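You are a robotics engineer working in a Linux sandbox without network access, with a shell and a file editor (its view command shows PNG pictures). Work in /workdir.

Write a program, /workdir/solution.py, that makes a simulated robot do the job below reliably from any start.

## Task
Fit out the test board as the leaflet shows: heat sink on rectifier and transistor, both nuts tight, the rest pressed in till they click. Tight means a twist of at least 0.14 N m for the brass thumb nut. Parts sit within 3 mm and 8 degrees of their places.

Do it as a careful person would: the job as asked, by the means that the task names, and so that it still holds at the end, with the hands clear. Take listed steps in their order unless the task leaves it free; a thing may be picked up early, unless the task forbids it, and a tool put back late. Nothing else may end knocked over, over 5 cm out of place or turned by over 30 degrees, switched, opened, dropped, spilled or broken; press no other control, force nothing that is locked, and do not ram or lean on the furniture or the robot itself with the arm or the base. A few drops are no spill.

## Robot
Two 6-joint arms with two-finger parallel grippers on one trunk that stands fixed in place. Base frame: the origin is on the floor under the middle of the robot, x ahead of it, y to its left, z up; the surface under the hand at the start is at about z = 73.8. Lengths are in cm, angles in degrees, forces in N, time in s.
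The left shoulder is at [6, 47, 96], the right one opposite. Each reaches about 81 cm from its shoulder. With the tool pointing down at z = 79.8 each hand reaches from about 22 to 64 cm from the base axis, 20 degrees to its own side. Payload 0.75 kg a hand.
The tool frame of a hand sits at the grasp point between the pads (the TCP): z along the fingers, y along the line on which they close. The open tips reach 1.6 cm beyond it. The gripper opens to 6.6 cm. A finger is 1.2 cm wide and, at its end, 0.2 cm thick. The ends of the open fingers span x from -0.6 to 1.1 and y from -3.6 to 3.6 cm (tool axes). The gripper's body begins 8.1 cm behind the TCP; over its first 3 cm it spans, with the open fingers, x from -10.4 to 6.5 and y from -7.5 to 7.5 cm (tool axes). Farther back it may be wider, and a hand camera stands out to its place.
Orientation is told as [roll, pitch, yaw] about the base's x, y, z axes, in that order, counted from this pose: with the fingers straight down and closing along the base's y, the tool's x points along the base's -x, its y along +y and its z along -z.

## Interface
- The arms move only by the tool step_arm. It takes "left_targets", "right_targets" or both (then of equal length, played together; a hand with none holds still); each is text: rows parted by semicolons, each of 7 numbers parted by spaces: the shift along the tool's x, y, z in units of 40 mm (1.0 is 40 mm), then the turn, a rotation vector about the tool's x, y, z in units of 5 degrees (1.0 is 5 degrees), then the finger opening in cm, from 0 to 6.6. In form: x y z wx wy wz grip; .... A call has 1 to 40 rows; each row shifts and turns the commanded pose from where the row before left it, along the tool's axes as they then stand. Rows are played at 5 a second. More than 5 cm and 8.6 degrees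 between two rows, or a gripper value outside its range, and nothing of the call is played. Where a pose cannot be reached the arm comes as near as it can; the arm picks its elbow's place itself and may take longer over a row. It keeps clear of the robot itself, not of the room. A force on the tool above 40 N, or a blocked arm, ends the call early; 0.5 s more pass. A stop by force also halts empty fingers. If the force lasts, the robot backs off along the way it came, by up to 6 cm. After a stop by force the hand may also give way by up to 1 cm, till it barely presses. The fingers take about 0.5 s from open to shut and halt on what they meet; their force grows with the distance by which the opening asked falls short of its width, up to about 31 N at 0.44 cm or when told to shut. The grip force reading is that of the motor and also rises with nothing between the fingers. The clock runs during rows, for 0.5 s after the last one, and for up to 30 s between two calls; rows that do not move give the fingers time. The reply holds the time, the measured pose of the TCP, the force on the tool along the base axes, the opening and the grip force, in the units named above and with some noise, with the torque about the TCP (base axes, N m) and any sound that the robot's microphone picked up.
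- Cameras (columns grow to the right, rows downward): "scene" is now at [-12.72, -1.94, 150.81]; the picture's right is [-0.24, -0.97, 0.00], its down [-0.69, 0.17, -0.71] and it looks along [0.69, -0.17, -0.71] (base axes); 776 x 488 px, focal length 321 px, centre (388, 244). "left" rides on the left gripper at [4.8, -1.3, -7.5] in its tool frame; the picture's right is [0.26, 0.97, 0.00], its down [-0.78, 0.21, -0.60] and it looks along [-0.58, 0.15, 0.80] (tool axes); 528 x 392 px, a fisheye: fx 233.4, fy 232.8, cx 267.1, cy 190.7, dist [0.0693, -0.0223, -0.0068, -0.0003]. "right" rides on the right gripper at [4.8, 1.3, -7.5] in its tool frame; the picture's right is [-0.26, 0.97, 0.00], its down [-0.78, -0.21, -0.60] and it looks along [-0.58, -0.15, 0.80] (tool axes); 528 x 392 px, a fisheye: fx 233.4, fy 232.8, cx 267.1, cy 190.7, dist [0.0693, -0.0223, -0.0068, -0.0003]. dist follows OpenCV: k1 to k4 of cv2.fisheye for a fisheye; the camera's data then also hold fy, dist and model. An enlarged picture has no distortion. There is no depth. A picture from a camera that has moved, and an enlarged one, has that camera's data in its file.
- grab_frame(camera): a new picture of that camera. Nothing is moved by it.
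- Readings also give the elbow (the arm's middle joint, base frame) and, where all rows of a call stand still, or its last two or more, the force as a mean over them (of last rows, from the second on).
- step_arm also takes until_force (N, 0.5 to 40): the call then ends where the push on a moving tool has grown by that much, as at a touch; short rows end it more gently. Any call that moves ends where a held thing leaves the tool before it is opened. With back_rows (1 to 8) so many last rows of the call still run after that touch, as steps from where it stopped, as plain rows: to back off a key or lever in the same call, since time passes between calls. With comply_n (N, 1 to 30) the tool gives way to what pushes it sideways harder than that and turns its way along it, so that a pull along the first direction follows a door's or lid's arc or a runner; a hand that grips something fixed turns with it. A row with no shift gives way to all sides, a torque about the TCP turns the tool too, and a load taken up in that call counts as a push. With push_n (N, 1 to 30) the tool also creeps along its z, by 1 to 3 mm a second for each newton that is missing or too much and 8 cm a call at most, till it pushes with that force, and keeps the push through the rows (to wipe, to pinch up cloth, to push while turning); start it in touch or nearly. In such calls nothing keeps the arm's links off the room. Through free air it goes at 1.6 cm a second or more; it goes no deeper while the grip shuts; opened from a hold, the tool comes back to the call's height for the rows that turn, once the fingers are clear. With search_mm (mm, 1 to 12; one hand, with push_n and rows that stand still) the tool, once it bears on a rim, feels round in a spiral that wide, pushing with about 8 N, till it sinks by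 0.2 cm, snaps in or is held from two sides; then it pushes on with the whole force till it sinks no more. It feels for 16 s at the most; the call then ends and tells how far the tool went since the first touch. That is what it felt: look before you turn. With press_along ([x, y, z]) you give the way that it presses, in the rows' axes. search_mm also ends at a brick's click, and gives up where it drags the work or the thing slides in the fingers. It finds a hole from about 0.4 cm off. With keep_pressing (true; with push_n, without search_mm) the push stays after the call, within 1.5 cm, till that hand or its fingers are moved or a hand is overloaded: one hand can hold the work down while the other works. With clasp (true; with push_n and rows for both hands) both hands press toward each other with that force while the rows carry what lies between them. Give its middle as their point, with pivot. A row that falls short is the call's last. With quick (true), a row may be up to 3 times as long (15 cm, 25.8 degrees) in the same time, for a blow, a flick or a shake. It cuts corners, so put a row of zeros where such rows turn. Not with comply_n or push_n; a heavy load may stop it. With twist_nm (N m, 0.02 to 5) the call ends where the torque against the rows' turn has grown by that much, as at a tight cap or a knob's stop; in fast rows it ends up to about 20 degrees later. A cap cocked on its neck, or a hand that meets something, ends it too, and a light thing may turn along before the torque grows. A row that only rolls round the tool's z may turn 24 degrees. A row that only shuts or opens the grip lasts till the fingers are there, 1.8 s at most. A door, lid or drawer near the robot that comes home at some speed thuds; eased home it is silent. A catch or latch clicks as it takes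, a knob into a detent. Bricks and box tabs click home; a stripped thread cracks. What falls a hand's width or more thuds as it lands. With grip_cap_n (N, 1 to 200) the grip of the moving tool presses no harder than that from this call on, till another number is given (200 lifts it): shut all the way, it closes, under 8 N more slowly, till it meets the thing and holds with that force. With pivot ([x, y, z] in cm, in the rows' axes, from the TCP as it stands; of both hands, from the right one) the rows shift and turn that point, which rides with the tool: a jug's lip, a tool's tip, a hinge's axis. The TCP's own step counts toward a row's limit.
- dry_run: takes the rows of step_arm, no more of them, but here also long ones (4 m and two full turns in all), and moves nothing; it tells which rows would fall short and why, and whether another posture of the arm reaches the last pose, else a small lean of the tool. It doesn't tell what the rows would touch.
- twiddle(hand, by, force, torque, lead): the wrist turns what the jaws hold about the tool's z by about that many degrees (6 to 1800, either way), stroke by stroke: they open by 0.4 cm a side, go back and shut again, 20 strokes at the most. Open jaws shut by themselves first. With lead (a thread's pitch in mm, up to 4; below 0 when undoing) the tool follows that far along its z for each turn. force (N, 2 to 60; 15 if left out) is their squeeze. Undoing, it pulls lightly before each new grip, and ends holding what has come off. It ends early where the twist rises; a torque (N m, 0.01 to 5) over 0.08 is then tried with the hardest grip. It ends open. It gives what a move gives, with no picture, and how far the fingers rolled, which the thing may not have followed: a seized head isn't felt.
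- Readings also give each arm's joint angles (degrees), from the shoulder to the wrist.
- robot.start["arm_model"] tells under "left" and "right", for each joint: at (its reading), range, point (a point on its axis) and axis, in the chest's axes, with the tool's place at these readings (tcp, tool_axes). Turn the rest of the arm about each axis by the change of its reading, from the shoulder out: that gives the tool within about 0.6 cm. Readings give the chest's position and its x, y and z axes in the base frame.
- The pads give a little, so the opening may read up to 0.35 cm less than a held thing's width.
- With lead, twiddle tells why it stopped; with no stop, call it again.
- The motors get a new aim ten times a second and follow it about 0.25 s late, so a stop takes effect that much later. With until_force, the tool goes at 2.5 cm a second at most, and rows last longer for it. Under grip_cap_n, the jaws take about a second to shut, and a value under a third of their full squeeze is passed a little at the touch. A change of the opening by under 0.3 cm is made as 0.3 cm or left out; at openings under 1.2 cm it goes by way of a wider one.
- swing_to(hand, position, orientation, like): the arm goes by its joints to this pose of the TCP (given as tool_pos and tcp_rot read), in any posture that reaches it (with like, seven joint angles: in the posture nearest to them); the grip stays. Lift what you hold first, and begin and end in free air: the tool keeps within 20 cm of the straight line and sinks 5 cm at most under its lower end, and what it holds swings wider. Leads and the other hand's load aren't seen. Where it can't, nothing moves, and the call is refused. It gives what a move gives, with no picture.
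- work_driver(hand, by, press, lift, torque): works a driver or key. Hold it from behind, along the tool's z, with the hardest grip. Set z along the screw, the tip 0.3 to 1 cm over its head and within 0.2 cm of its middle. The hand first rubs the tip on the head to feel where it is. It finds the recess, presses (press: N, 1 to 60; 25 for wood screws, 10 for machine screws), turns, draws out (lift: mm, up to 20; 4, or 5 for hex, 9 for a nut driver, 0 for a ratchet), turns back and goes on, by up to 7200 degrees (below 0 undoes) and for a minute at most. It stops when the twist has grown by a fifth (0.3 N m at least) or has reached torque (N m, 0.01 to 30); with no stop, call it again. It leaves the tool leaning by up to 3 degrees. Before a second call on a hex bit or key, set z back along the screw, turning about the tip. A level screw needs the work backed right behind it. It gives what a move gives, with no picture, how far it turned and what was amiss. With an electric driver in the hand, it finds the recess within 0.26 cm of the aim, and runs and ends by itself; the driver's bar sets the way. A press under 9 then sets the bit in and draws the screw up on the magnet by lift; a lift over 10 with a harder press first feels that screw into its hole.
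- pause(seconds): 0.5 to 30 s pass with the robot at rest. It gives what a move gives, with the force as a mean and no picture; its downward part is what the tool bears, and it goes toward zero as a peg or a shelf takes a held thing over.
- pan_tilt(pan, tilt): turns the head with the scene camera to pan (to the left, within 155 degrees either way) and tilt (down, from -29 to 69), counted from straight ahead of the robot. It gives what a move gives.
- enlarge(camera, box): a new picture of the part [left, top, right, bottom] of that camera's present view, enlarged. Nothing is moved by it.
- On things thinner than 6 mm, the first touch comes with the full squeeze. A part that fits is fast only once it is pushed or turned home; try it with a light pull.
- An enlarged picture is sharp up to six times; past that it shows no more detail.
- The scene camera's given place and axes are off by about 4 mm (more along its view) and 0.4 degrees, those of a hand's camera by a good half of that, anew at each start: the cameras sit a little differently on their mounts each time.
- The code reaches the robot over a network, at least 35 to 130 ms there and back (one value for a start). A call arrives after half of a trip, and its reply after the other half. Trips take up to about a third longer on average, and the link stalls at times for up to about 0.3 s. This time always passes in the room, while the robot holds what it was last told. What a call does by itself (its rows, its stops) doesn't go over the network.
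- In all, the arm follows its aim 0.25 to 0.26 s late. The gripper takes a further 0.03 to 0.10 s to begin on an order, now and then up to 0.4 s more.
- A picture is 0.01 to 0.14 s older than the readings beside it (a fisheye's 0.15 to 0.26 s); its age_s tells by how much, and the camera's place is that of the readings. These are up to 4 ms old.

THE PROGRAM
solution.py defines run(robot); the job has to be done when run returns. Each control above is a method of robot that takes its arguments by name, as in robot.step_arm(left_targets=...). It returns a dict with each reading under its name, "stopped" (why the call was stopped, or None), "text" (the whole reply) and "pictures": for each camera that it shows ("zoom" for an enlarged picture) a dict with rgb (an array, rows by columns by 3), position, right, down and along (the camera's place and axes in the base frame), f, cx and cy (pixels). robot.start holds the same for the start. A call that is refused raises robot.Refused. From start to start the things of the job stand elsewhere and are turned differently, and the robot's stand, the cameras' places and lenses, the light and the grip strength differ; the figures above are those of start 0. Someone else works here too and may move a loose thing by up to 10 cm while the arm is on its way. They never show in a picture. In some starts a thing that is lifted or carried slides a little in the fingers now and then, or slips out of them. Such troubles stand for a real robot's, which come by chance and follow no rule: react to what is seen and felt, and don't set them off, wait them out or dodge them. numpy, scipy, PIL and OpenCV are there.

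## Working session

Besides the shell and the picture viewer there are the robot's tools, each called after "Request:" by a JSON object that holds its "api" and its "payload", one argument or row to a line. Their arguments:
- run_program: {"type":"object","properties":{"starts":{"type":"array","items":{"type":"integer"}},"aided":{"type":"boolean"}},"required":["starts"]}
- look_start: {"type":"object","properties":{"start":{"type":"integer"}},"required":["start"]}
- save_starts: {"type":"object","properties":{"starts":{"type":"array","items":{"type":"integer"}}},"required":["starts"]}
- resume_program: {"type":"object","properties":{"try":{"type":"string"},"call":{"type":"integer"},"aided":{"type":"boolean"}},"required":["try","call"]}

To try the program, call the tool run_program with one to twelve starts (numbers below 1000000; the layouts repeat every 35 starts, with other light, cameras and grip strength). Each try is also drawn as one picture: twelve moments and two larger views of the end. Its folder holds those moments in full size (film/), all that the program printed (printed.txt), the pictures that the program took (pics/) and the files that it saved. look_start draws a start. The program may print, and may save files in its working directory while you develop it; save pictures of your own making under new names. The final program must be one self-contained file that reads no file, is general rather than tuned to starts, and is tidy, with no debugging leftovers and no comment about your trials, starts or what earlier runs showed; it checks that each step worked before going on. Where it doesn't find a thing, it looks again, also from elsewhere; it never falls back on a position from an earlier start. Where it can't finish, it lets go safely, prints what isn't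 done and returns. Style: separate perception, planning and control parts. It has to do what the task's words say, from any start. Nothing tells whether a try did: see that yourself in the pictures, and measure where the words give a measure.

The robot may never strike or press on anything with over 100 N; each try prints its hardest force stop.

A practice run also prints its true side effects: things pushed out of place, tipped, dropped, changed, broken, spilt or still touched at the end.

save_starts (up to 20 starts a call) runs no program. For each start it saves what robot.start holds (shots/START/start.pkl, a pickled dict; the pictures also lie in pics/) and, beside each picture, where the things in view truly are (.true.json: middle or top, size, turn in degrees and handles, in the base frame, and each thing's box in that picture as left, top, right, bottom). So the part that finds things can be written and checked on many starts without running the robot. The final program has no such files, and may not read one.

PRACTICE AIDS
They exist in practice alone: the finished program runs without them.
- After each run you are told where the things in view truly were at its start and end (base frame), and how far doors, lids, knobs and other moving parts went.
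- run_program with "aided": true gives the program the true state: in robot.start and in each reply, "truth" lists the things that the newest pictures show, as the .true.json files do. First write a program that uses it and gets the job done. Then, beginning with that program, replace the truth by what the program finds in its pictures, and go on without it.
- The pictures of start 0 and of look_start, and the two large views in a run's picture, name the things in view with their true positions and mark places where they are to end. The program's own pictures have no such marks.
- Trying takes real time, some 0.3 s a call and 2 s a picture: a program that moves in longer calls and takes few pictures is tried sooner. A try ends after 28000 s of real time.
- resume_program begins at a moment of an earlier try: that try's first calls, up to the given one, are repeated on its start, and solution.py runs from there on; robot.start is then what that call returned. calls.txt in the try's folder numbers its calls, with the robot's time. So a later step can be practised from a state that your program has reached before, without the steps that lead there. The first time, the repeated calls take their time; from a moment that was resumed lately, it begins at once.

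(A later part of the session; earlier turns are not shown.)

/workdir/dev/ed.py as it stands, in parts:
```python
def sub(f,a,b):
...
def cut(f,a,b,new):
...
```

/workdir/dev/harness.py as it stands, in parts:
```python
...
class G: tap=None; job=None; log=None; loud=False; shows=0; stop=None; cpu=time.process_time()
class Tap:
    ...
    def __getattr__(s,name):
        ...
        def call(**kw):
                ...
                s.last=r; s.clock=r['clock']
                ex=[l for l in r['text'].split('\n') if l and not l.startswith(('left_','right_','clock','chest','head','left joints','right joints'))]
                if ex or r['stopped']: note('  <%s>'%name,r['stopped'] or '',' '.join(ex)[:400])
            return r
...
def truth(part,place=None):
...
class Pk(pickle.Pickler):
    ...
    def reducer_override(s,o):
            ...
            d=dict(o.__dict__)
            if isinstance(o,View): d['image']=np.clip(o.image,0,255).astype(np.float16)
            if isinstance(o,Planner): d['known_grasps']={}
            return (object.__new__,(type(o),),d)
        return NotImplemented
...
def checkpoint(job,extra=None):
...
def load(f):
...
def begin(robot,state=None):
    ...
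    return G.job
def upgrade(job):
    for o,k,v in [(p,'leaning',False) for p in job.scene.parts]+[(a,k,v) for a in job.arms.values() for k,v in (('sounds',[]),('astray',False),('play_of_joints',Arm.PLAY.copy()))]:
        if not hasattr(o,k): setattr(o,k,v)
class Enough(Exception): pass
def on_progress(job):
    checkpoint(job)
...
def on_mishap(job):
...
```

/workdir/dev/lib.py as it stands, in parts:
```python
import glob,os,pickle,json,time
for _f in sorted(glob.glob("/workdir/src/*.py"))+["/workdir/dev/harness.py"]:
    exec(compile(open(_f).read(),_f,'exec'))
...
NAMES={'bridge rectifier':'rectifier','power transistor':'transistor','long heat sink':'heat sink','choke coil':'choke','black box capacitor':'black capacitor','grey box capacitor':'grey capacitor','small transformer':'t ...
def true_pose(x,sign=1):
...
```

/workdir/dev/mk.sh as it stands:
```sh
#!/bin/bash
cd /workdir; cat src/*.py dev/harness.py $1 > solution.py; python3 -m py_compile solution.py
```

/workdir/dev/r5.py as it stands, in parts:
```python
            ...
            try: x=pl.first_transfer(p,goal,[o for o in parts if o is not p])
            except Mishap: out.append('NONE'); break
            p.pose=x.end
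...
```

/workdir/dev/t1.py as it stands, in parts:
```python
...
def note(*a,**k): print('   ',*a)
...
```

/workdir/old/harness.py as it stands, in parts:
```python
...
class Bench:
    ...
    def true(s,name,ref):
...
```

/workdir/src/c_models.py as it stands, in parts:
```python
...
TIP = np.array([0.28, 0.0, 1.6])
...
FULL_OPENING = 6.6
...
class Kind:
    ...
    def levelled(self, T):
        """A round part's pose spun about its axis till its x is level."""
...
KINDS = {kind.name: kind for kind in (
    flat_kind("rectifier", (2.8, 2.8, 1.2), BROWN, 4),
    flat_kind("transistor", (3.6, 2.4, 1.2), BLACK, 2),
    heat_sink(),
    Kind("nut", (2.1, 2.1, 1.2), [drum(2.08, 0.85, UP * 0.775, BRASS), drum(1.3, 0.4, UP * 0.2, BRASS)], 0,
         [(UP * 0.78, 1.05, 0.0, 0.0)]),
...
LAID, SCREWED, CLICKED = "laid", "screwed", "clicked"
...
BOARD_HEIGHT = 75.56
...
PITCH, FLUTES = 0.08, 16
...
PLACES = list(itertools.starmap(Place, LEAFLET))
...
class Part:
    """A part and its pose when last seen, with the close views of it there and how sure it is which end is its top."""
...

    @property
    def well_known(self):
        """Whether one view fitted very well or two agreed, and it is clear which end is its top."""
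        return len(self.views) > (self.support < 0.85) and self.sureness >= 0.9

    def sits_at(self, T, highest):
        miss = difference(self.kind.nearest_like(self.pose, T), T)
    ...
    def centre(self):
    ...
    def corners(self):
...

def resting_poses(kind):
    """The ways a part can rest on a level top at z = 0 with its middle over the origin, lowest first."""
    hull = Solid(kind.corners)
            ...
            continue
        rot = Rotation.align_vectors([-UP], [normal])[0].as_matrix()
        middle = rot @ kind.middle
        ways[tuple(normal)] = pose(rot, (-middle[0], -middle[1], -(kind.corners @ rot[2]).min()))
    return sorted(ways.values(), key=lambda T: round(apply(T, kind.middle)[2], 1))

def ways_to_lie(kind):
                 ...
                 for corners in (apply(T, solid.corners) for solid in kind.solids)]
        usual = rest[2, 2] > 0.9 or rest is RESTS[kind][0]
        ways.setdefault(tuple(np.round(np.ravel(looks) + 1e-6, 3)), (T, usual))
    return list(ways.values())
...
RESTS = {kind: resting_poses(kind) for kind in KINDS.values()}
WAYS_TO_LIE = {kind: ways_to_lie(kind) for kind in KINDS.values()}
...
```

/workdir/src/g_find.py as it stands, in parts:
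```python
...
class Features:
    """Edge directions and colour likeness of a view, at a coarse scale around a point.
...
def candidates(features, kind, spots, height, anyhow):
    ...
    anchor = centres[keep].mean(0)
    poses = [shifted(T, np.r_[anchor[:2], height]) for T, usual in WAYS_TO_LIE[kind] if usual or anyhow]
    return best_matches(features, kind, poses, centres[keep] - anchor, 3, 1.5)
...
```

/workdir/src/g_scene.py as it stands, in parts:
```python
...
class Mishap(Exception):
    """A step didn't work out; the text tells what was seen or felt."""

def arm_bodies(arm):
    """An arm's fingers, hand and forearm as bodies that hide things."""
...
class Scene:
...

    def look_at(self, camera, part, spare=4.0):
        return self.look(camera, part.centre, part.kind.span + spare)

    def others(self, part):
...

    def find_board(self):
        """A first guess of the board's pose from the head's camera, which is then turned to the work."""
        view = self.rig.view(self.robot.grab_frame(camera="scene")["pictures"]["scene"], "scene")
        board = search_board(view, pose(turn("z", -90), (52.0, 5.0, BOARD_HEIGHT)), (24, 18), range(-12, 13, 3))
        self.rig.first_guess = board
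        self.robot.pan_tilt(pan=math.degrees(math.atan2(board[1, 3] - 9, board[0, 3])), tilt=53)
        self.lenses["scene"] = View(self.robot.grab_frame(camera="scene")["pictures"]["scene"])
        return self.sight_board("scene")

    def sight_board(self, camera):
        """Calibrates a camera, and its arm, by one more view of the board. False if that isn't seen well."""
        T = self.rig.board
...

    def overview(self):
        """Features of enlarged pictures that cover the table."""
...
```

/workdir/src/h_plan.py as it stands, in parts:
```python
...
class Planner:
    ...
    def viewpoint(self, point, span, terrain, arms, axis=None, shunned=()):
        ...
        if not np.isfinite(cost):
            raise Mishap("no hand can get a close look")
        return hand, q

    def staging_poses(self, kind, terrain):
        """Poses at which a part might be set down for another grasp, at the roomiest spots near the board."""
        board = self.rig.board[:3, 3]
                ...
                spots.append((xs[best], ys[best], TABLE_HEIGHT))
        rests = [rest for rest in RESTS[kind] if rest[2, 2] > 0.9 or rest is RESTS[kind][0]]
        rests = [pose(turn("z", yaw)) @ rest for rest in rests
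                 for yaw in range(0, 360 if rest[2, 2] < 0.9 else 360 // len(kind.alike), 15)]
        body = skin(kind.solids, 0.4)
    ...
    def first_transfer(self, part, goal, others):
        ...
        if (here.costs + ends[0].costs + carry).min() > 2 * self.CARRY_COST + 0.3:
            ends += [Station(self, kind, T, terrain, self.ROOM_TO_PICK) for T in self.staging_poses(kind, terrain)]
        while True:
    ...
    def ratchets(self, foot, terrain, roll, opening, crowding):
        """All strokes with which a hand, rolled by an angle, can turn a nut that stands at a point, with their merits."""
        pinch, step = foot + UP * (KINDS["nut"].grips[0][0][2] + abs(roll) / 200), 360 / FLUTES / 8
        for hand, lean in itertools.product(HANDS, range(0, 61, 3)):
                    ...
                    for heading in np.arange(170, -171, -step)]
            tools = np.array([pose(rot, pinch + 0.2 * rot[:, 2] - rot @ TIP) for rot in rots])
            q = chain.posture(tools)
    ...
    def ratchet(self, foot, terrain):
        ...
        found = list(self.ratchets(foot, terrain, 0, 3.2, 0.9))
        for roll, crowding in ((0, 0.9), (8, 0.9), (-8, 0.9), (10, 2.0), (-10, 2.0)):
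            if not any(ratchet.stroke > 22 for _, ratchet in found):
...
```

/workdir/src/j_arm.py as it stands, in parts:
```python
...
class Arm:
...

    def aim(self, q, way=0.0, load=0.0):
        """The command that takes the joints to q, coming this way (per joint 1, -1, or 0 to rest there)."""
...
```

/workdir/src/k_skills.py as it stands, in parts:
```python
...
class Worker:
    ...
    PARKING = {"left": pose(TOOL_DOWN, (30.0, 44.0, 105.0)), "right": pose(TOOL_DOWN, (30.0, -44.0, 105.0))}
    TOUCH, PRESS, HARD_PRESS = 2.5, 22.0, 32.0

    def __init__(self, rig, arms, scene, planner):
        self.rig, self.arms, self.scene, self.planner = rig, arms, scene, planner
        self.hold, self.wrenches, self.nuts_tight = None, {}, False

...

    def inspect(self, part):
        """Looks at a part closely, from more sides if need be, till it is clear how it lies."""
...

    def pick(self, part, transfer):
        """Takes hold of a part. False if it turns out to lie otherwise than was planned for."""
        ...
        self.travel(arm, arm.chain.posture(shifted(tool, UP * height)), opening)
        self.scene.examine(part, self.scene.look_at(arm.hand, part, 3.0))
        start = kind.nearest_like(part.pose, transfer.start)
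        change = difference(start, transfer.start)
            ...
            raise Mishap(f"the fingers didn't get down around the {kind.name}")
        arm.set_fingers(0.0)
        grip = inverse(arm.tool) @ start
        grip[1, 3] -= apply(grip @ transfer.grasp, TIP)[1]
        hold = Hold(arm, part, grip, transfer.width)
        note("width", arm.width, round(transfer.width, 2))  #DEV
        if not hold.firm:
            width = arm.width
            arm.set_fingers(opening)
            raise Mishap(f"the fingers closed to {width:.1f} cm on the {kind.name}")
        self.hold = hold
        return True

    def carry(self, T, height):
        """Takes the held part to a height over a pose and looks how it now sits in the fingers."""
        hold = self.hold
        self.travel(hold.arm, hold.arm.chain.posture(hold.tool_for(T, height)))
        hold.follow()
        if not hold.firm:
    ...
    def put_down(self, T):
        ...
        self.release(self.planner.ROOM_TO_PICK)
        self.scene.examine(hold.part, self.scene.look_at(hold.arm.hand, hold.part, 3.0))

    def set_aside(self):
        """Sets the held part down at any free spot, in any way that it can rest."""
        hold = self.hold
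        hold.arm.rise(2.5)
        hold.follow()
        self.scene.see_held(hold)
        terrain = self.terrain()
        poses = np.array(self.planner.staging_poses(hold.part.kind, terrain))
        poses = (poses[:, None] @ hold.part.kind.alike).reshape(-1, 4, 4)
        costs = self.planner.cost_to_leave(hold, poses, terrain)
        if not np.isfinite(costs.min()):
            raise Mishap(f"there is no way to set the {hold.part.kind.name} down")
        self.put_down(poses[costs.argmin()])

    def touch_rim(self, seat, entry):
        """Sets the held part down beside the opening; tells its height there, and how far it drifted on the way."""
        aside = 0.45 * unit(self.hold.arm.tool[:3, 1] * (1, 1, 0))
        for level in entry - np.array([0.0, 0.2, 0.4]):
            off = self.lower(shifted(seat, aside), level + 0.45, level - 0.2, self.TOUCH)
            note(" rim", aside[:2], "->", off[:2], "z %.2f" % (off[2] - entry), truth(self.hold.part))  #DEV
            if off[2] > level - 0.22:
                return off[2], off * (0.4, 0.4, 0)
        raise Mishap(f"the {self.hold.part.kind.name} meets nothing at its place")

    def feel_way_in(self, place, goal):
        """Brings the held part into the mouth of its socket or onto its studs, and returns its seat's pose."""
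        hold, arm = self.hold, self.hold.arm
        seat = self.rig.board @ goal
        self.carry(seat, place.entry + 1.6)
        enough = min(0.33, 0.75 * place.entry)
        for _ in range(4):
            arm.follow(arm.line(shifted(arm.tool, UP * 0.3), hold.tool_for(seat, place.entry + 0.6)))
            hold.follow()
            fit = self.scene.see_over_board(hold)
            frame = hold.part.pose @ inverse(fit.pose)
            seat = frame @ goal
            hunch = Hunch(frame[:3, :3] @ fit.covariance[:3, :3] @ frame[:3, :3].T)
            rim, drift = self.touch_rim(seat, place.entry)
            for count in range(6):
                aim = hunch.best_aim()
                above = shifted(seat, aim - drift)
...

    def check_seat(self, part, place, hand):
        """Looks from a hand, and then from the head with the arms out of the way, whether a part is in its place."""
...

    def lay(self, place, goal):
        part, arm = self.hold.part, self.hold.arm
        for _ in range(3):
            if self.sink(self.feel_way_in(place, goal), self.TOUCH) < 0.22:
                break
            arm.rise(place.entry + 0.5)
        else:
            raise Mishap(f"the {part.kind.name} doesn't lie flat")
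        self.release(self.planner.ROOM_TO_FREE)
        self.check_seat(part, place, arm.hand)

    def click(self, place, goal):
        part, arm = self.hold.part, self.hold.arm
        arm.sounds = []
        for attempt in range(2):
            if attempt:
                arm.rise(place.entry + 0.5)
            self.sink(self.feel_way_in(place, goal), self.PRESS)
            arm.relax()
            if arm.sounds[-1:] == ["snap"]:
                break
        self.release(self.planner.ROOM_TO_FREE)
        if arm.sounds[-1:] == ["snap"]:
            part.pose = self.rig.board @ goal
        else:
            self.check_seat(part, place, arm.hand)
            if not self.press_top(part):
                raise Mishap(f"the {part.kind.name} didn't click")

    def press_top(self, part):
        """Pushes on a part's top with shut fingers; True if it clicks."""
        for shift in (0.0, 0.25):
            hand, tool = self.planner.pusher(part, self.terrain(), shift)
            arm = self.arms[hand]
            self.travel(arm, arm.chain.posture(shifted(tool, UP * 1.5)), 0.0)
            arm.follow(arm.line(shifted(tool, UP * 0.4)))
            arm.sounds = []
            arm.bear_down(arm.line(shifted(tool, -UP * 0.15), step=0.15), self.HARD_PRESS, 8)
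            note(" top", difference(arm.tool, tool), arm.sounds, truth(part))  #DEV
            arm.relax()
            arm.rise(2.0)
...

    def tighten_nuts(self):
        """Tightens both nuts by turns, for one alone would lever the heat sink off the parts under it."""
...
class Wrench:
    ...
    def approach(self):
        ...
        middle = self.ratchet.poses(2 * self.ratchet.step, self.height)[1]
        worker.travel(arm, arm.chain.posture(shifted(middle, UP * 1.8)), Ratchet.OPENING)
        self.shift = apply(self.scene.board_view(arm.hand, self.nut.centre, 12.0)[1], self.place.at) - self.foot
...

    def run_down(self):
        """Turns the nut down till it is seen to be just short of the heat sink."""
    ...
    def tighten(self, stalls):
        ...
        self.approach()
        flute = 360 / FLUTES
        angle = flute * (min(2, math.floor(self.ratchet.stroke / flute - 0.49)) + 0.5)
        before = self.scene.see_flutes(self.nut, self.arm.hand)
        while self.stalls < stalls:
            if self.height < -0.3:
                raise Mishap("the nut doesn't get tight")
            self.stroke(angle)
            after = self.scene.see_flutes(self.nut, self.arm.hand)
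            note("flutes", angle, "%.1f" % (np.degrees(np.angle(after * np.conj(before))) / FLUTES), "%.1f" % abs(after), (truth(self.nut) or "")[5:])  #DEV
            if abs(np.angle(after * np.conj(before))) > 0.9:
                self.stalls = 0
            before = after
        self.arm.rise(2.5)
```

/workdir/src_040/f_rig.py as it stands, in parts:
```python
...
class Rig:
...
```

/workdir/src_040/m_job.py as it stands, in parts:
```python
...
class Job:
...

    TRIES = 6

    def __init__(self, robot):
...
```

```bash
cd /workdir && cat > /tmp/e1.py <<'EOF'
exec(open('/workdir/dev/ed.py').read())
sub('h_plan.py','abs(roll) / 200)','abs(roll) / 120)')
sub('h_plan.py','pinch + 0.2 * rot[:, 2] - rot @ TIP','pinch + (0.2 - abs(roll) / 100) * rot[:, 2] - rot @ TIP')
sub('h_plan.py','(10, 2.0), (-10, 2.0)','(15, 2.0), (-15, 2.0)')
# ---------------- skills
sub('k_skills.py','    TOUCH, PRESS, HARD_PRESS = 2.5, 22.0, 32.0\n','    TOUCH, NUDGE, PRESSES, HARD_PRESS = 2.5, 7.0, (15.0, 21.0, 27.0), 33.0\n    GENTLE_GRIP, FULL_GRIP = 8.0, 200.0\n')
sub('k_skills.py','self.hold, self.wrenches, self.nuts_tight = None, {}, False','self.hold, self.wrenches, self.nuts_tight, self.clicked = None, {}, False, set()')
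cut('k_skills.py','    def inspect(','    def pick(','''    def close_look(self, point, span, axis=None, shunned=()):
        """Takes a hand's camera to a point, and returns the view."""
        hand, q = self.planner.viewpoint(point, span, self.terrain(), self.arms, axis, shunned)
        self.travel(self.arms[hand], q, FULL_OPENING)
        return self.scene.look(hand, point, span + 4.0)

    def inspect(self, part):
        """Looks at a part closely, from more sides if need be, till it is clear how it lies."""
        eyes = [view.eye for view in part.views]
        for _ in range(4):
            view = self.close_look(part.centre, part.kind.span, part.pose[:3, 2] if part.sureness < 1 else None, eyes)
            self.scene.examine(part, view)
            eyes.append(view.eye)
            if part.well_known:
                return

''')
cut('k_skills.py','        arm.set_fingers(0.0)\n        grip = inverse','    def carry(','''        for squeeze in (self.GENTLE_GRIP, self.FULL_GRIP):
            arm.set_fingers(0.0, grip_cap_n=squeeze)
            note("width", squeeze, arm.width, round(transfer.width, 2), arm.reply[arm.hand + "_grasp_force"])  #DEV
            grip = inverse(arm.tool) @ start
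            grip[1, 3] -= apply(grip @ transfer.grasp, TIP)[1]
            hold, width = Hold(arm, part, grip, transfer.width), arm.width
            if not hold.firm:
                arm.set_fingers(opening, grip_cap_n=self.FULL_GRIP)
                raise Mishap(f"the fingers closed to {width:.1f} cm on the {kind.name}")
        self.hold = hold
        return True

''')
sub('k_skills.py','''        self.scene.examine(part, self.scene.look_at(arm.hand, part, 3.0))
        start = kind''','''        self.scene.examine(part, self.scene.look_at(arm.hand, part))
        start = kind''')
sub('k_skills.py','self.scene.look_at(hold.arm.hand, hold.part, 3.0)','self.scene.look_at(hold.arm.hand, hold.part)')
sub('g_scene.py','''    def look_at(self, camera, part, spare=4.0):
        return self.look(camera, part.centre, part.kind.span + spare)''','''    def look_at(self, camera, part):
        return self.look(camera, part.centre, part.kind.span + 3.0)''')
cut('k_skills.py','    def set_aside(','    def check_seat(','''    def set_aside(self):
        """Sets the held part down at a free spot: in a way that it can rest or, failing that, as it is held."""
        hold, kind = self.hold, self.hold.part.kind
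        hold.arm.rise(2.5)
        hold.follow()
        self.scene.see_held(hold)
        terrain = self.terrain()
        poses = (np.array(self.planner.staging_poses(kind, terrain, RESTS[kind]))[:, None] @ kind.alike).reshape(-1, 4, 4)
        costs = self.planner.cost_to_leave(hold, poses, terrain)
        if not np.isfinite(costs.min()):
            poses = np.array(self.planner.staging_poses(kind, terrain, [standing(kind, hold.part.pose[:3, :3])]))
            costs = self.planner.cost_to_leave(hold, poses, terrain)
        if not np.isfinite(costs.min()):
            raise Mishap(f"there is no way to set the {kind.name} down")
        self.put_down(poses[costs.argmin()])

    def touch_rim(self, seat, entry):
        """Sets the held part down beside the opening; tells its height there, and how far it drifted on the way."""
        aside = 0.45 * unit(self.hold.arm.tool[:3, 1] * (1, 1, 0))
        for level in entry - np.array([0.0, 0.2, 0.4]):
            off = self.lower(shifted(seat, aside), level + 0.45, level - 0.2, self.TOUCH)
            note(" rim", aside[:2], "->", off[:2], "z %.2f" % (off[2] - entry), truth(self.hold.part))  #DEV
            if level - 0.22 < off[2] < entry + 0.45:
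                return off[2], off * (0.4, 0.4, 0)
        raise Mishap(f"the {self.hold.part.kind.name} doesn't come to rest where it should")

    def feel_way_in(self, place, goal):
        """Brings the held part into the mouth of its socket or onto its studs, and returns its seat's pose."""
        hold, arm = self.hold, self.hold.arm
        seat = self.rig.board @ goal
        self.carry(seat, place.entry + 1.6)
        enough = min(0.33, 0.75 * place.entry)
        for _ in range(3):
            arm.follow(arm.line(shifted(arm.tool, UP * 0.3), hold.tool_for(seat, place.entry + 0.6)))
            hold.follow()
            fit = self.scene.see_over_board(hold)
            frame = hold.part.pose @ inverse(fit.pose)
            seat = frame @ goal
            hunch = Hunch(frame[:3, :3] @ fit.covariance[:3, :3] @ frame[:3, :3].T)
            rim, drift = self.touch_rim(seat, place.entry)
            for count in range(6):
                aim = hunch.best_aim()
                above = shifted(seat, aim - drift)
                off = self.lower(above, rim + 0.4, rim - 0.12, self.TOUCH) + aim - drift
                note(" peck", aim[:2], "->", off[:2], "drop %.2f" % (rim - off[2]), difference(hold.part.pose, seat)[3:], truth(hold.part, place))  #DEV
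                if 0.08 < rim - off[2] < enough:
                    push = self.NUDGE if place.fixing == CLICKED else self.TOUCH
                    arm.bear_down(arm.line(hold.tool_for(above, rim - 0.45), step=0.15), push)
                    hold.follow()
                    off = difference(hold.part.pose, seat)[:3]
                    note("  on", off[:2], "drop %.2f" % (rim - off[2]), truth(hold.part, place))  #DEV
                    enough = max(0.2, enough - 0.04 * (count > 0))
                if rim - off[2] > enough:
                    return shifted(seat, off * (1, 1, 0) + UP * (rim - place.entry))
                hunch.add_miss(off)
                rim = min(max(rim, off[2] - 0.1), place.entry + 0.3)
                drift += (off - aim) * (1, 1, 0) / (count + 3)
        raise Mishap(f"the {hold.part.kind.name} didn't go into its place")

    def sink(self, seat, force, kept=0.0):
        """Pushes the held part on down to its seat, and tells how high over that it stays."""
        hold, arm = self.hold, self.hold.arm
        arm.bear_down(arm.line(hold.tool_for(seat, -0.05), step=0.15), force, 3, kept)
        hold.follow()
        note(" sink", force, difference(hold.part.pose, seat), arm.sounds, truth(hold.part))  #DEV
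        return difference(hold.part.pose, seat)[2]

    def set_in(self, place, goal, force):
        """Brings the held part all the way into its place, and returns its seat's pose."""
        for _ in range(3):
            seat = self.feel_way_in(place, goal)
            if self.sink(seat, force) < (0.22 if place.fixing == LAID else 0.3):
                return seat
            self.hold.arm.rise(place.entry + 0.5)
        raise Mishap(f"the {place.kind.name} doesn't go down in its place")

''')
cut('k_skills.py','    def lay(','    def tighten_nuts','''    def lay(self, place, goal):
        part, arm = self.hold.part, self.hold.arm
        self.set_in(place, goal, self.TOUCH)
        self.release(self.planner.ROOM_TO_FREE)
        self.check_seat(part, place, arm.hand)

    def click(self, place, goal):
        """Presses the held part in, no harder than it needs; a last push on its top follows if the grip won't do."""
        part, arm = self.hold.part, self.hold.arm
        arm.sounds = []
        try:
            seat, kept = self.set_in(place, goal, self.NUDGE + 2.0), self.NUDGE
            for force in self.PRESSES:
                if not arm.heard_click:
                    self.sink(seat, force, kept)
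                    kept = force
        except Mishap:
            if not arm.heard_click:
                raise
        self.release(self.planner.ROOM_TO_FREE)
        arm.regain()
        if arm.heard_click:
            part.pose = self.rig.board @ goal
            self.clicked.add(place)
        else:
            self.check_seat(part, place, arm.hand)
            if not self.press_top(part, place):
                raise Mishap(f"the {part.kind.name} didn't click")

    def press_top(self, part, place):
        """Pushes on the top of a part in its place with shut fingers; True if it clicks."""
        for shift in (0.0, 0.25):
            hand, tool = self.planner.pusher(part, self.terrain(), shift)
            arm = self.arms[hand]
            self.travel(arm, arm.chain.posture(shifted(tool, UP * 1.5)), 0.0)
            arm.follow(arm.line(shifted(tool, UP * 0.4)))
            arm.sounds, kept = [], 0.0
            for force in (self.PRESSES[1], self.HARD_PRESS):
                if not arm.heard_click:
                    arm.bear_down(arm.line(shifted(tool, -UP * 0.15), step=0.15), force, 4, kept)
                    note(" top", force, difference(arm.tool, tool), arm.sounds, truth(part))  #DEV
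                    kept = force
            arm.relax()
            arm.rise(2.0)
            if arm.heard_click:
                self.clicked.add(place)
                return True
        return False

    def screw(self, place, goal):
        """Puts the held nut on its stud."""
        nut, arm = self.hold.part, self.hold.arm
        self.feel_way_in(place, goal)
        arm.bear_down(arm.line(shifted(arm.tool, -UP * 0.15)), self.TOUCH)
        self.release(self.planner.ROOM_TO_PICK)
        self.take_on(nut, place)

    def take_on(self, nut, place):
        self.wrenches[place], self.nuts_tight = Wrench(self, nut, place), False

    def fix_as_it_sits(self, part, place):
        """Finishes a part that is found in its place already; False if it isn't there or has to be set in anew."""
        if not part.sits_at(self.rig.board @ place.pose, 0.75 if place.fixing == SCREWED else 0.3):
            return False
        if place.fixing == SCREWED:
            self.take_on(part, place)
        return place.fixing != CLICKED or place in self.clicked or self.press_top(part, place)

''')
sub('j_arm.py','''    def aim(self, q,''','''    @property
    def heard_click(self):
        """Whether a catch has taken, and not let go again, since the list of sounds was last emptied."""
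        return self.sounds[-1:] == ["snap"]

    def aim(self, q,''')
s=open('/workdir/src/k_skills.py').read()
s=s.replace('shifted(middle, UP * 1.8)), Ratchet.OPENING)','shifted(middle, UP * 1.8)), self.ratchet.opening)')
open('/workdir/src/k_skills.py','w').write(s)
cut('k_skills.py','        arm.set_fingers(0.0)\n        if abs(arm.width - self.nut','    def run_down','''        arm.set_fingers(0.0)
        if abs(arm.width - self.nut.kind.size[0]) > 0.55:
            arm.set_fingers(ratchet.opening)
            raise Mishap("the fingers don't find the nut on its stud")
        try:
            arm.play(aims)
            self.stalls += self.height < self.DOWN
        except Mishap as mishap:
            print("A stroke on the nut ended early:", mishap)
        note("stroke", "miss", miss, "end", difference(arm.tool, tools[-1])[[0, 1, 2, 5]], "w", arm.width, "Mz", arm.reply[arm.hand + "_moment"][2], "h %.3f" % self.height, (truth(self.nut) or "")[15:])  #DEV
        arm.set_fingers(ratchet.opening)
        self.height -= PITCH * ratchet.step * (len(tools) - 1) / 360
        if arm.astray or arm.calls > 80:
            arm.regain()
            self.approach()

''')
cut('k_skills.py','        flute = 360 / FLUTES\n',None,'''        before = self.scene.see_flutes(self.nut, self.arm.hand)
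        while self.stalls < stalls:
            if self.height < -0.3:
                raise Mishap("the nut doesn't get tight")
            flutes = 0.5 if self.stalls or self.ratchet.stroke < 1.5 * 360 / FLUTES else 1.5
            self.stroke(flutes * 360 / FLUTES)
            after = self.scene.see_flutes(self.nut, self.arm.hand)
            note("flutes", flutes, "%.1f" % (np.degrees(np.angle(after * np.conj(before))) / FLUTES), "%.1f" % abs(after), (truth(self.nut) or "")[5:])  #DEV
            if abs(np.angle(after * np.conj(before))) > 0.9:
                self.stalls = 0
            before = after
        self.arm.rise(2.5)
''')
sub('h_plan.py','    def staging_poses(self, kind, terrain):\n        """Poses at which a part might be set down for another grasp, at the roomiest spots near the board."""','    def staging_poses(self, kind, terrain, rests):\n        """Poses at which a part might be set down, resting in some ways, at the roomiest spots near the board."""')
sub('h_plan.py','        rests = [rest for rest in RESTS[kind] if rest[2, 2] > 0.9 or rest is RESTS[kind][0]]\n','')
sub('h_plan.py','rest[2, 2] < 0.9 else 360 // len','rest[2, 2] < 0.999 else 360 // len')
sub('h_plan.py','''            ends += [Station(self, kind, T, terrain, self.ROOM_TO_PICK) for T in self.staging_poses(kind, terrain)]''','''            staging = self.staging_poses(kind, terrain, [rest for rest in RESTS[kind] if usual(kind, rest)])
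            ends += [Station(self, kind, T, terrain, self.ROOM_TO_PICK) for T in staging]''')
sub('c_models.py','''        rot = Rotation.align_vectors([-UP], [normal])[0].as_matrix()
        middle = rot @ kind.middle
        ways[tuple(normal)] = pose(rot, (-middle[0], -middle[1], -(kind.corners @ rot[2]).min()))
''','''        ways[tuple(normal)] = standing(kind, Rotation.align_vectors([-UP], [normal])[0].as_matrix())
''')
sub('c_models.py','''def resting_poses(kind):
    """The ways a part can rest on a level top at z = 0 with its middle over the origin, lowest first."""''','''def standing(kind, rot):
    """The pose of a part, turned so, that touches a level top at z = 0 with its middle over the origin."""
    middle = rot @ kind.middle
    return pose(rot, (-middle[0], -middle[1], -(kind.corners @ rot[2]).min()))


def usual(kind, rest):
    """Whether a way to rest is upright or the lowest."""
    return rest[2, 2] > 0.9 or rest is RESTS[kind][0]


def resting_poses(kind):
    """The ways a part can rest on a level top, lowest first."""''')
sub('c_models.py','''        usual = rest[2, 2] > 0.9 or rest is RESTS[kind][0]
''','')
sub('c_models.py','(T, usual))','(T, usual(kind, rest)))')
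sub('g_find.py','for T, usual in WAYS_TO_LIE[kind] if usual or anyhow]','for T, common in WAYS_TO_LIE[kind] if common or anyhow]')
EOF
python3 /tmp/e1.py; OMP_NUM_THREADS=1 python3 dev/t1.py | paste - - - | grep "(58"; ls shots | tr '\n' ' '
```

```text
(58, 0)	    ratchet left 70.3125 3.2 lean 48 tilt 0 elbow 47	    ratchet right 30.9375 3.2 lean 51 tilt 0 elbow 45
(58, -5)	    ratchet left 47.8125 3.2 lean 51 tilt 0 elbow 44	    ratchet right 64.6875 3.2 lean 48 tilt 0 elbow 45
(58, 5)	    ratchet left 78.75 3.2 lean 39 tilt 0 elbow 46	    ratchet left 25.3125 2.8 lean 48 tilt 11 elbow 45
(58, 10)	    ratchet left 84.375 3.2 lean 33 tilt 0 elbow 45	    ratchet left 36.5625 2.8 lean 33 tilt 4 elbow 32
(58, 15)	    ratchet left 98.4375 3.2 lean 24 tilt 0 elbow 45	    ratchet left 22.5 3.2 lean 57 tilt 0 elbow 45
0 1 10 11 12 13 14 15 16 17 18 19 2 3 4 5 6 7 8 9 
```

```bash
cd /workdir && cat > /tmp/e1.py <<'EOF'
exec(open('/workdir/dev/ed.py').read())
cut('m_job.py','    TRIES = 6\n',None,'''    TRIES_IN_A_ROW, TRIES_IN_ALL = 8, 40

    def __init__(self, robot):
        self.troubles = (Mishap, robot.Refused, ValueError)
        self.rig = Rig(robot.start)
        self.arms = {hand: Arm(robot, self.rig, hand) for hand in HANDS}
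        self.scene = Scene(robot, self.rig, self.arms)
        self.planner = Planner(self.rig)
        self.worker = Worker(self.rig, self.arms, self.scene, self.planner)
        self.prepared = self.checked = False

    @property
    def open_places(self):
        return [place for place in PLACES if all(part.place is not place for part in self.scene.parts)]

    def prepare(self):
        """Clears the view, finds the board, calibrates both arms against it and finds the parts."""
        for hand, arm in self.arms.items():
            arm.swing(arm.chain.posture(Worker.PARKING[hand]))
        self.scene.find_board()
        for hand, arm in self.arms.items():
            seen = 0
            for q in self.planner.board_views(hand):
                self.worker.travel(arm, q)
                seen += self.scene.sight_board(hand)
            if seen < 2:
                raise Mishap(f"the {hand} hand's camera doesn't show the board")
        self.survey()
        self.prepared = True

    def survey(self):
        self.worker.clear_view()
        pictures = self.scene.overview()
        self.scene.survey(pictures)
        if self.scene.missing():
            self.scene.search(pictures, anyhow=True)
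        note("survey: missing", [kind.name for kind in self.scene.missing()])  #DEV

    def scan(self, kind):
        """Goes over the table with the hands' cameras till a part of a kind turns up."""
        for point in self.scene.scan_points():
            try:
                view = self.worker.close_look(point, 18.0)
            except Unreachable:
                continue
            self.scene.search([Features(view, point)], anyhow=True)
            if self.scene.loose(kind):
                return
        raise Mishap(f"no {kind.name} is found")

    def part_for(self, place):
        """A loose part of the right kind; of two, the left one goes to the left place."""
        if not self.scene.loose(place.kind):
            self.survey()
        if not self.scene.loose(place.kind):
            self.scan(place.kind)
        parts = sorted(self.scene.loose(place.kind), key=lambda part: -part.centre[1])
        places = sorted((other for other in self.open_places if other.kind is place.kind), key=lambda other: other.at[0])
        there = [part for part in parts if norm(part.centre - apply(self.rig.board, place.at)) < 2.0]
        return there[0] if there else parts[min(places.index(place), len(parts) - 1)]

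    def bring(self, place):
        """Takes a part to a place, regrasping it on the table as needed, and fixes it there."""
        worker, part = self.worker, self.part_for(place)
        fix = {LAID: worker.lay, SCREWED: worker.screw, CLICKED: worker.click}[place.fixing]
        for _ in range(7):
            if not part.views or part.sureness < 0.9:
                worker.inspect(part)
            if worker.fix_as_it_sits(part, place):
                break
            transfer = self.planner.first_transfer(part, self.rig.board @ place.pose, self.scene.others(part))
            if worker.pick(part, transfer):
                if transfer.final:
                    fix(place, inverse(self.rig.board) @ transfer.end)
                    break
                worker.put_down(transfer.end)
        else:
            raise Mishap(f"the {place.kind.name} keeps lying wrong")
        part.place = place

    def free_hands(self):
        """Sets down what is still held, and takes both arms out of the way."""
        worker, hold = self.worker, self.worker.hold
        for arm in self.arms.values():
            if arm.astray and not (hold and hold.arm is arm and hold.firm):
                arm.set_fingers(min(max(arm.width + 0.8, 3.0), FULL_OPENING), grip_cap_n=Worker.FULL_GRIP)
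            arm.regain()
        if hold and hold.firm:
            worker.set_aside()
        elif hold:
            worker.hold = None
            self.scene.forget(hold.part)
        worker.clear_view()

    def recover(self):
        """Frees the hands after a mishap, notes where they were, and looks at the board and the table anew."""
        for hand, arm in self.arms.items():
            if not self.worker.parked(arm):
                self.planner.failures.setdefault(hand, []).append(arm.tool)
        self.free_hands()
        self.scene.review()
        self.survey()

    def advance(self):
        """Does the next thing that the leaflet asks for; at the end, looks whether all is still in place."""
        step = [place for place in self.open_places if place.step == self.open_places[0].step]
        if not self.prepared:
            self.prepare()
        elif (not step or step[0].fixing == CLICKED) and not self.worker.nuts_tight:
            self.worker.tighten_nuts()
        elif step:
            self.bring(self.planner.next_place(step, [part for part in self.scene.parts if part.place]))
        else:
            self.worker.clear_view()
            self.scene.review()
            self.checked = not self.open_places

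    def build(self):
        in_a_row = in_all = 0
        while not self.checked and in_a_row < self.TRIES_IN_A_ROW and in_all < self.TRIES_IN_ALL:
            try:
                if in_a_row and self.prepared:
                    self.recover()
                self.advance()
                in_a_row, self.planner.failures = 0, {}
                on_progress(self)  #DEV
            except self.troubles as trouble:
                in_a_row, in_all = in_a_row + 1, in_all + 1
                print("Trouble:", trouble)
                on_mishap(self)  #DEV

    def give_up(self):
        """Lets go safely and tells what isn't done."""
        for _ in range(2 * self.prepared):
            try:
                self.free_hands()
            except self.troubles as trouble:
                print("Trouble:", trouble)
        undone = [f"{place.kind.name} not in place" for place in self.open_places]
        undone += ["nuts not tight"] * (not self.worker.nuts_tight)
        print("Not done:", ", ".join(undone) or "the last check of the board")


def run(robot):
    job = Job(robot)
    job.build()
    if job.checked:
        print("The board is fitted out.")
    else:
        job.give_up()
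''')
sub('g_scene.py','''def arm_bodies(arm):''','''class Unreachable(Mishap):
    """No hand can get where it would have to."""


def arm_bodies(arm):''')
sub('h_plan.py','raise Mishap("no hand can get a close look")','raise Unreachable("no hand can get a close look")')
cut('g_scene.py','    def find_board(self):','    def sight_board','''    def find_board(self):
        """A first guess of the board's pose from the head's camera, which is then turned to the work."""
        view = self.rig.view(self.robot.grab_frame(camera="scene")["pictures"]["scene"], "scene")
        board = search_board(view, pose(turn("z", -90), (52.0, 5.0, BOARD_HEIGHT)), (24, 18), range(-12, 13, 3))
        self.rig.first_guess = board
        self.robot.pan_tilt(pan=math.degrees(math.atan2(board[1, 3] - 9, board[0, 3])), tilt=53)
        self.lenses["scene"] = View(self.robot.grab_frame(camera="scene")["pictures"]["scene"])
        if not self.sight_board("scene"):
            raise Mishap("the board isn't seen")

''')
sub('g_scene.py','''    def overview(self):''','''    def loose(self, kind):
        return [part for part in self.parts if part.kind is kind and not part.place]

    def scan_points(self):
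        """Points spread over the table, those near the board first."""
        steps = sorted(itertools.product((-14.0, 2.0), np.arange(-48.0, 33.0, 16.0)), key=norm)
        return [self.rig.board[:3, 3] + (x, y, -1.0) for x, y in steps]

    def overview(self):''')
EOF
python3 /tmp/e1.py
python3 - <<'EOF'
exec(open('/workdir/dev/ed.py').read())
sub('dev/harness.py',"                ex=[l for l in r['text'].split('\\n') if l and not l.startswith(('left_','right_','clock','chest','head','left joints','right joints'))]","                ex=[l for l in r['text'].split('\\n') if l and not l.startswith(('left_','right_','clock','chest','head','left joints','right joints','stops so far','stopped in'))]")
sub('dev/harness.py',"d['image']=np.clip(o.image,0,255).astype(np.float16)","d['image']=np.clip(o.image+0.5,0,255).astype(np.uint8)")
sub('dev/harness.py',"            if isinstance(o,Planner): d['known_grasps']={}","            if isinstance(o,Planner): d['known_grasps']={}\n            if isinstance(o,Job): d.pop('troubles',0)")
sub('dev/harness.py',"def upgrade(job):\n","def upgrade(job):\n    if G.tap: job.troubles=(Mishap,G.tap.Refused,ValueError)\n    for o,k,v in [(job,'prepared',True),(job,'checked',False),(job.planner,'failures',{}),(job.worker,'clicked',set())]+[(p,'support',0.0) for p in job.scene.parts]+[(a,'calls',50) for a in job.arms.values()]:\n        if not hasattr(o,k): setattr(o,k,v)\n")
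open('/workdir/dev/harness.py','a').write('''
def dump(tag,*what):
    if not G.tap: return
    os.makedirs('dump',exist_ok=True); Pk(open('dump/%s%04d.pkl'%(tag,G.tap.n),'wb')).dump((what,G.tap.now))
_fih,_exa=found_in_hand,Scene.examine
def found_in_hand(view,kind,grip):
    h=G.tap and G.job.worker.hold
    if h: dump('hand',view,kind,grip,h.arm.tool)
    return _fih(view,kind,grip)
def _examine(s,part,view):
    dump('exam',part,view,[(p.kind,p.pose,p.place) for p in s.others(part)],s.rig.board); return _exa(s,part,view)
Scene.examine=_examine
def start_no(): return int(os.getcwd().split('start')[-1])
''')
EOF
cat > dev/x1.py <<'EOF'
def run(robot):
    G.views=[]; G.max_mishaps=5
    try:
        job=begin(robot); job.build(); print('checked',job.checked)
    except Enough as e: print('end',e)
    checkpoint(job,G.views)
EOF
bash dev/mk.sh dev/x1.py; (OMP_NUM_THREADS=1 python3 dev/r5.py 0 2 4 6 8 10 12 14 16 18 > /tmp/a.txt & OMP_NUM_THREADS=1 python3 dev/r5.py 1 3 5 7 9 11 13 15 17 19 > /tmp/b.txt; wait); cat /tmp/a.txt /tmp/b.txt | awk '/^[0-9]/{s=$0} /NONE|cost ([6-9]|[1-9][0-9])\./{print s, $0}' | cut -c1-250
```

```text
2 [58.25  0.12 75.56]    transisto 0.4+0.2s left final cost 7.1 w 4.2 lean 50 50 room 22 2
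2 [58.25  0.12 75.56]    rectifier 0.0+0.8s right stage cost 7.9 w 2.8 lean 30 30 room 24 6 | left final cost 5.6 w 2.8 lean 50 50 room 16 0
6 [53.25  4.38 75.56]    control c 0.2+0.2s NONE
8 [57.38 -6.25 75.56]    black cap 0.0+0.6s left stage cost 6.6 w 3.6 lean 30 30 room 4 10 | left final cost 4.0 w 3.6 lean 40 50 room 14 1
8 [57.38 -6.25 75.56]    blue can  0.5+0.3s NONE
18 [47.50 14.38 75.56]    fuse carr 0.0+0.2s NONE
1 [53.38 -0.12 75.56]    yellow ca 0.0+0.2s NONE
3 [53.12  9.00 75.56]    choke     0.7+1.3s right stage cost 6.4 w 3.0 lean 10 11 room 12 26 | left final cost 4.9 w 3.0 lean 41 55 room 12 0
3 [53.12  9.00 75.56]    transform 0.5+0.2s NONE
3 [53.12  9.00 75.56]    black cap 0.2+0.2s NONE
5 [43.75 -0.00 75.56]    control c 0.2+0.2s NONE
9 [58.75  5.50 75.56]    choke     0.4+1.3s right stage cost 7.4 w 3.0 lean 35 60 room 13 21 | right final cost 5.0 w 3.3 lean 50 50 room 10 4
15 [58.38  0.12 75.56]    transisto 0.4+0.3s left final cost 6.5 w 4.2 lean 50 50 room 4 1
15 [58.38  0.12 75.56]    rectifier 0.0+1.2s right stage cost 8.0 w 2.8 lean 0 0 room 15 15 | left final cost 6.5 w 2.8 lean 50 50 room 9 0
15 [58.38  0.12 75.56]    control c 0.2+0.5s right stage cost 6.0 w 4.4 lean 42 55 room 8 22 | left final cost 2.2 w 4.4 lean 35 35 room 11 9
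17 [49.12 10.38 75.56]    control c 0.3+0.3s NONE
19 [43.50 10.25 75.56]    control c 0.3+0.2s NONE
```

```bash
cd /workdir && cat > dev/u4.py <<'EOF'
exec(open('/workdir/dev/lib.py').read())
import sys
def note(*a,**k): print(*a)
for s,name in [(3,'transformer'),(3,'black capacitor'),(1,'yellow capacitor'),(18,'fuse carrier'),(6,'control card'),(5,'control card'),(17,'control card'),(19,'control card'),(8,'blue can')]:
    st=pickle.load(open(f'/workdir/shots/{s}/start.pkl','rb')); rig=Rig(st)
    rig.first_guess=search_board(rig.view(st['pictures']['scene'],'scene'),pose(turn('z',-90),[52,5,BOARD_HEIGHT]),(20,14),range(-9,10,3))
    tr={}
    for c in ('scene','left','right'):
        for x in json.load(open(f'/workdir/shots/{s}/pics/000_{c}.true.json'))['things']: tr[x['name'],tuple(x['centre'])]=x
    for x in tr.values():
        if NAMES.get(x['name'])==name:
            p=Part(*true_pose(x)); p.pose=p.kind.levelled(p.pose); pl=Planner(rig)
            here=Station(pl,p.kind,p.pose,Terrain(rig.board,[],73.5),.9); c0=here.costs.min(1); here.add_crowding()
            print(s,name,x['centre'],x['yaw'],x['tilt'],'low %.2f'%p.corners[:,2].min(),c0,here.costs.min(1))
EOF
OMP_NUM_THREADS=1 python3 dev/u4.py
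```

```text
3 transformer [56.9, -4.4, 75.1] 98.0 0 low 73.80 [ inf 0.18] [inf inf]
3 black capacitor [49.6, -4.0, 74.6] -28.0 90 low 73.80 [0.16 0.02] [inf inf]
3 black capacitor [39.8, 30.7, 74.6] -126.0 90 low 73.80 [0.00  inf] [0.00  inf]
1 yellow capacitor [50.4, 13.8, 74.4] 61.0 90 low 73.75 [0.00  inf] [inf inf]
18 fuse carrier [45.2, 1.5, 74.4] 89.0 90 low 73.80 [0.02 0.09] [inf inf]
6 control card [57.2, -17.0, 74.2] 77.0 97 low 73.76 [ inf 0.01] [ inf 0.01]
5 control card [31.2, -11.3, 74.2] 32.0 97 low 73.76 [0.07 0.00] [0.17 0.17]
17 control card [36.9, -34.1, 73.9] -71.0 97 low 73.46 [ inf 0.00] [ inf 0.35]
19 control card [26.8, -21.9, 74.2] -48.0 97 low 73.76 [ inf 0.00] [ inf 0.00]
8 blue can [46.7, 3.0, 74.6] 60.0 90 low 73.80 [0.02 0.18] [1.99 6.13]
8 blue can [49.5, -26.8, 74.6] -91.0 90 low 73.80 [ inf 0.00] [ inf 0.00]
```

```bash
cd /workdir && cat >> dev/lib.py <<'EOF'
BOARDS=dict(enumerate([(53,5),(53,0),(58,0),(53,10),(53,5),(43,0),(53,5),(43,15),(58,-5),(58,5),(43,-5),(48,10),(48,0),(48,0),(43,0),(58,0),(48,15),(48,10),(48,15),(43,10)]))
def true_board(s): return pose(turn('z',-90),(BOARDS[s][0]+.3,BOARDS[s][1]+.2,75.56))
EOF
python3 - <<'EOF'
import re
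for f in ('/workdir/dev/r5.py','/workdir/dev/u4.py'):
    s=open(f).read(); s=re.sub(r'rig.first_guess=search_board.*','rig.first_guess=true_board(s)',s); open(f,'w').write(s)
EOF
sed -i "s/            except Mishap: out.append('NONE'); break/            except Mishap: out.append('NONE'); pickle.dump((p.pose,[(o.kind.name,o.pose) for o in parts if o is not p],goal),open(f'\/tmp\/none_{s}_{p.kind.name[:4]}.pkl','wb')); break/" dev/r5.py
(OMP_NUM_THREADS=1 python3 dev/r5.py 0 2 4 6 8 10 12 14 16 18 > /tmp/a.txt & OMP_NUM_THREADS=1 python3 dev/r5.py 1 3 5 7 9 11 13 15 17 19 > /tmp/b.txt; wait); cat /tmp/a.txt /tmp/b.txt | awk '/^[0-9]/{s=$1} /NONE|cost ([6-9]|[1-9][0-9])\./{print s, $0}' | cut -c1-250
cat > dev/u5.py <<'EOF'
exec(open('/workdir/dev/lib.py').read())
def note(*a,**k): print(*a)
for f in sorted(glob.glob('/tmp/none_*.pkl')):
    s=int(f.split('_')[1]); kind=[k for n,k in KINDS.items() if n.startswith(f.split('_')[2][:-4])][0]
    st=pickle.load(open(f'/workdir/shots/{s}/start.pkl','rb')); rig=Rig(st); rig.first_guess=true_board(s); pl=Planner(rig)
    T,others,goal=pickle.load(open(f,'rb')); others=[Part(KINDS[n],P) for n,P in others]; terrain=Terrain(rig.board,others)
    here=Station(pl,kind,T,Terrain(rig.board,others,73.7),.9); end=Station(pl,kind,goal,terrain,.5,True); a,b=here.costs.min(1),end.costs.min(1); here.add_crowding(); end.add_crowding()
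    print(s,kind.name,T[:3,3],a,here.costs.min(1),'end',b,end.costs.min(1),len(pl.staging_poses(kind,terrain,[r for r in RESTS[kind] if usual(kind,r)])))
    print('   near',[(o.kind.name,round(norm(o.centre-apply(T,kind.middle)),1)) for o in others if norm(o.centre-apply(T,kind.middle))<6])
EOF
OMP_NUM_THREADS=1 python3 dev/u5.py
```

```text
2    transisto 0.4+0.2s left final cost 7.1 w 4.2 lean 50 50 room 22 2
2    rectifier 0.0+0.8s right stage cost 7.8 w 2.8 lean 30 30 room 24 5 | left final cost 5.5 w 2.8 lean 50 50 room 17 1
6    purple ca 0.9+0.3s NONE
6    control c 0.2+0.2s NONE
8    rectifier 0.4+0.3s right final cost 9.0 w 3.9 lean 51 55 room 20 0
8    transisto 0.0+0.3s NONE
8    heat sink 0.0+0.8s right stage cost 6.2 w 5.0 lean 0 0 room 12 17 | right final cost 4.7 w 6.1 lean 50 50 room 12 5
8    black cap 0.0+0.2s NONE
18    fuse carr 0.0+0.2s NONE
1    yellow ca 0.0+0.2s NONE
5    control c 0.3+0.3s NONE
7    blue can  0.8+0.4s NONE
9    choke     0.4+1.3s right stage cost 7.0 w 3.0 lean 35 60 room 13 20 | right final cost 4.5 w 3.3 lean 45 45 room 13 4
15    transisto 0.4+0.2s left final cost 6.4 w 4.2 lean 50 50 room 4 2
15    rectifier 0.0+0.7s right stage cost 7.1 w 2.8 lean 0 0 room 15 15 | left final cost 5.6 w 2.8 lean 50 50 room 9 0
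15    control c 0.2+0.5s right stage cost 6.0 w 4.4 lean 42 55 room 8 22 | left final cost 2.2 w 4.4 lean 35 35 room 11 10
17    control c 0.3+0.2s NONE
19    control c 0.3+0.2s NONE
17 control card [ 38.50 -33.55  74.11] [ inf 0.00] [inf inf] end [0.01  inf] [0.01  inf] 192
   near []
18 fuse carrier [44.30  1.52 74.40] [0.02 0.09] [inf inf] end [0.01  inf] [0.01  inf] 144
   near [('purple can', 5.8)]
19 control card [ 28.05 -20.77  74.41] [ inf 0.00] [ inf 0.10] end [0.01  inf] [0.01  inf] 192
   near []
1 yellow capacitor [49.48 14.31 74.40] [0.00  inf] [inf inf] end [0.01 0.97] [0.01 1.40] 144
   near []
5 control card [30.31 -9.87 74.41] [0.07 0.00] [1.12 0.82] end [0.01 0.01] [0.01 0.01] 192
   near []
6 control card [ 55.56 -16.62  74.41] [ inf 0.01] [ inf 0.11] end [0.01 5.26] [0.01 5.36] 192
   near []
6 purple can [49.85 17.86 74.40] [0.00  inf] [inf inf] end [0.18 0.05] [0.18 0.05] 100
   near []
7 blue can [42.19 28.68 74.60] [0.00  inf] [inf inf] end [0.01 0.18] [0.01 0.18] 100
   near []
8 black capacitor [54.73  9.03 74.60] [0.11  inf] [inf inf] end [0.36 1.61] [0.36  inf] 144
   near []
8 transistor [39.10  2.90 73.80] [0.00 0.01] [0.00 0.01] end [ inf 1.16] [inf inf] 48
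   near []
```

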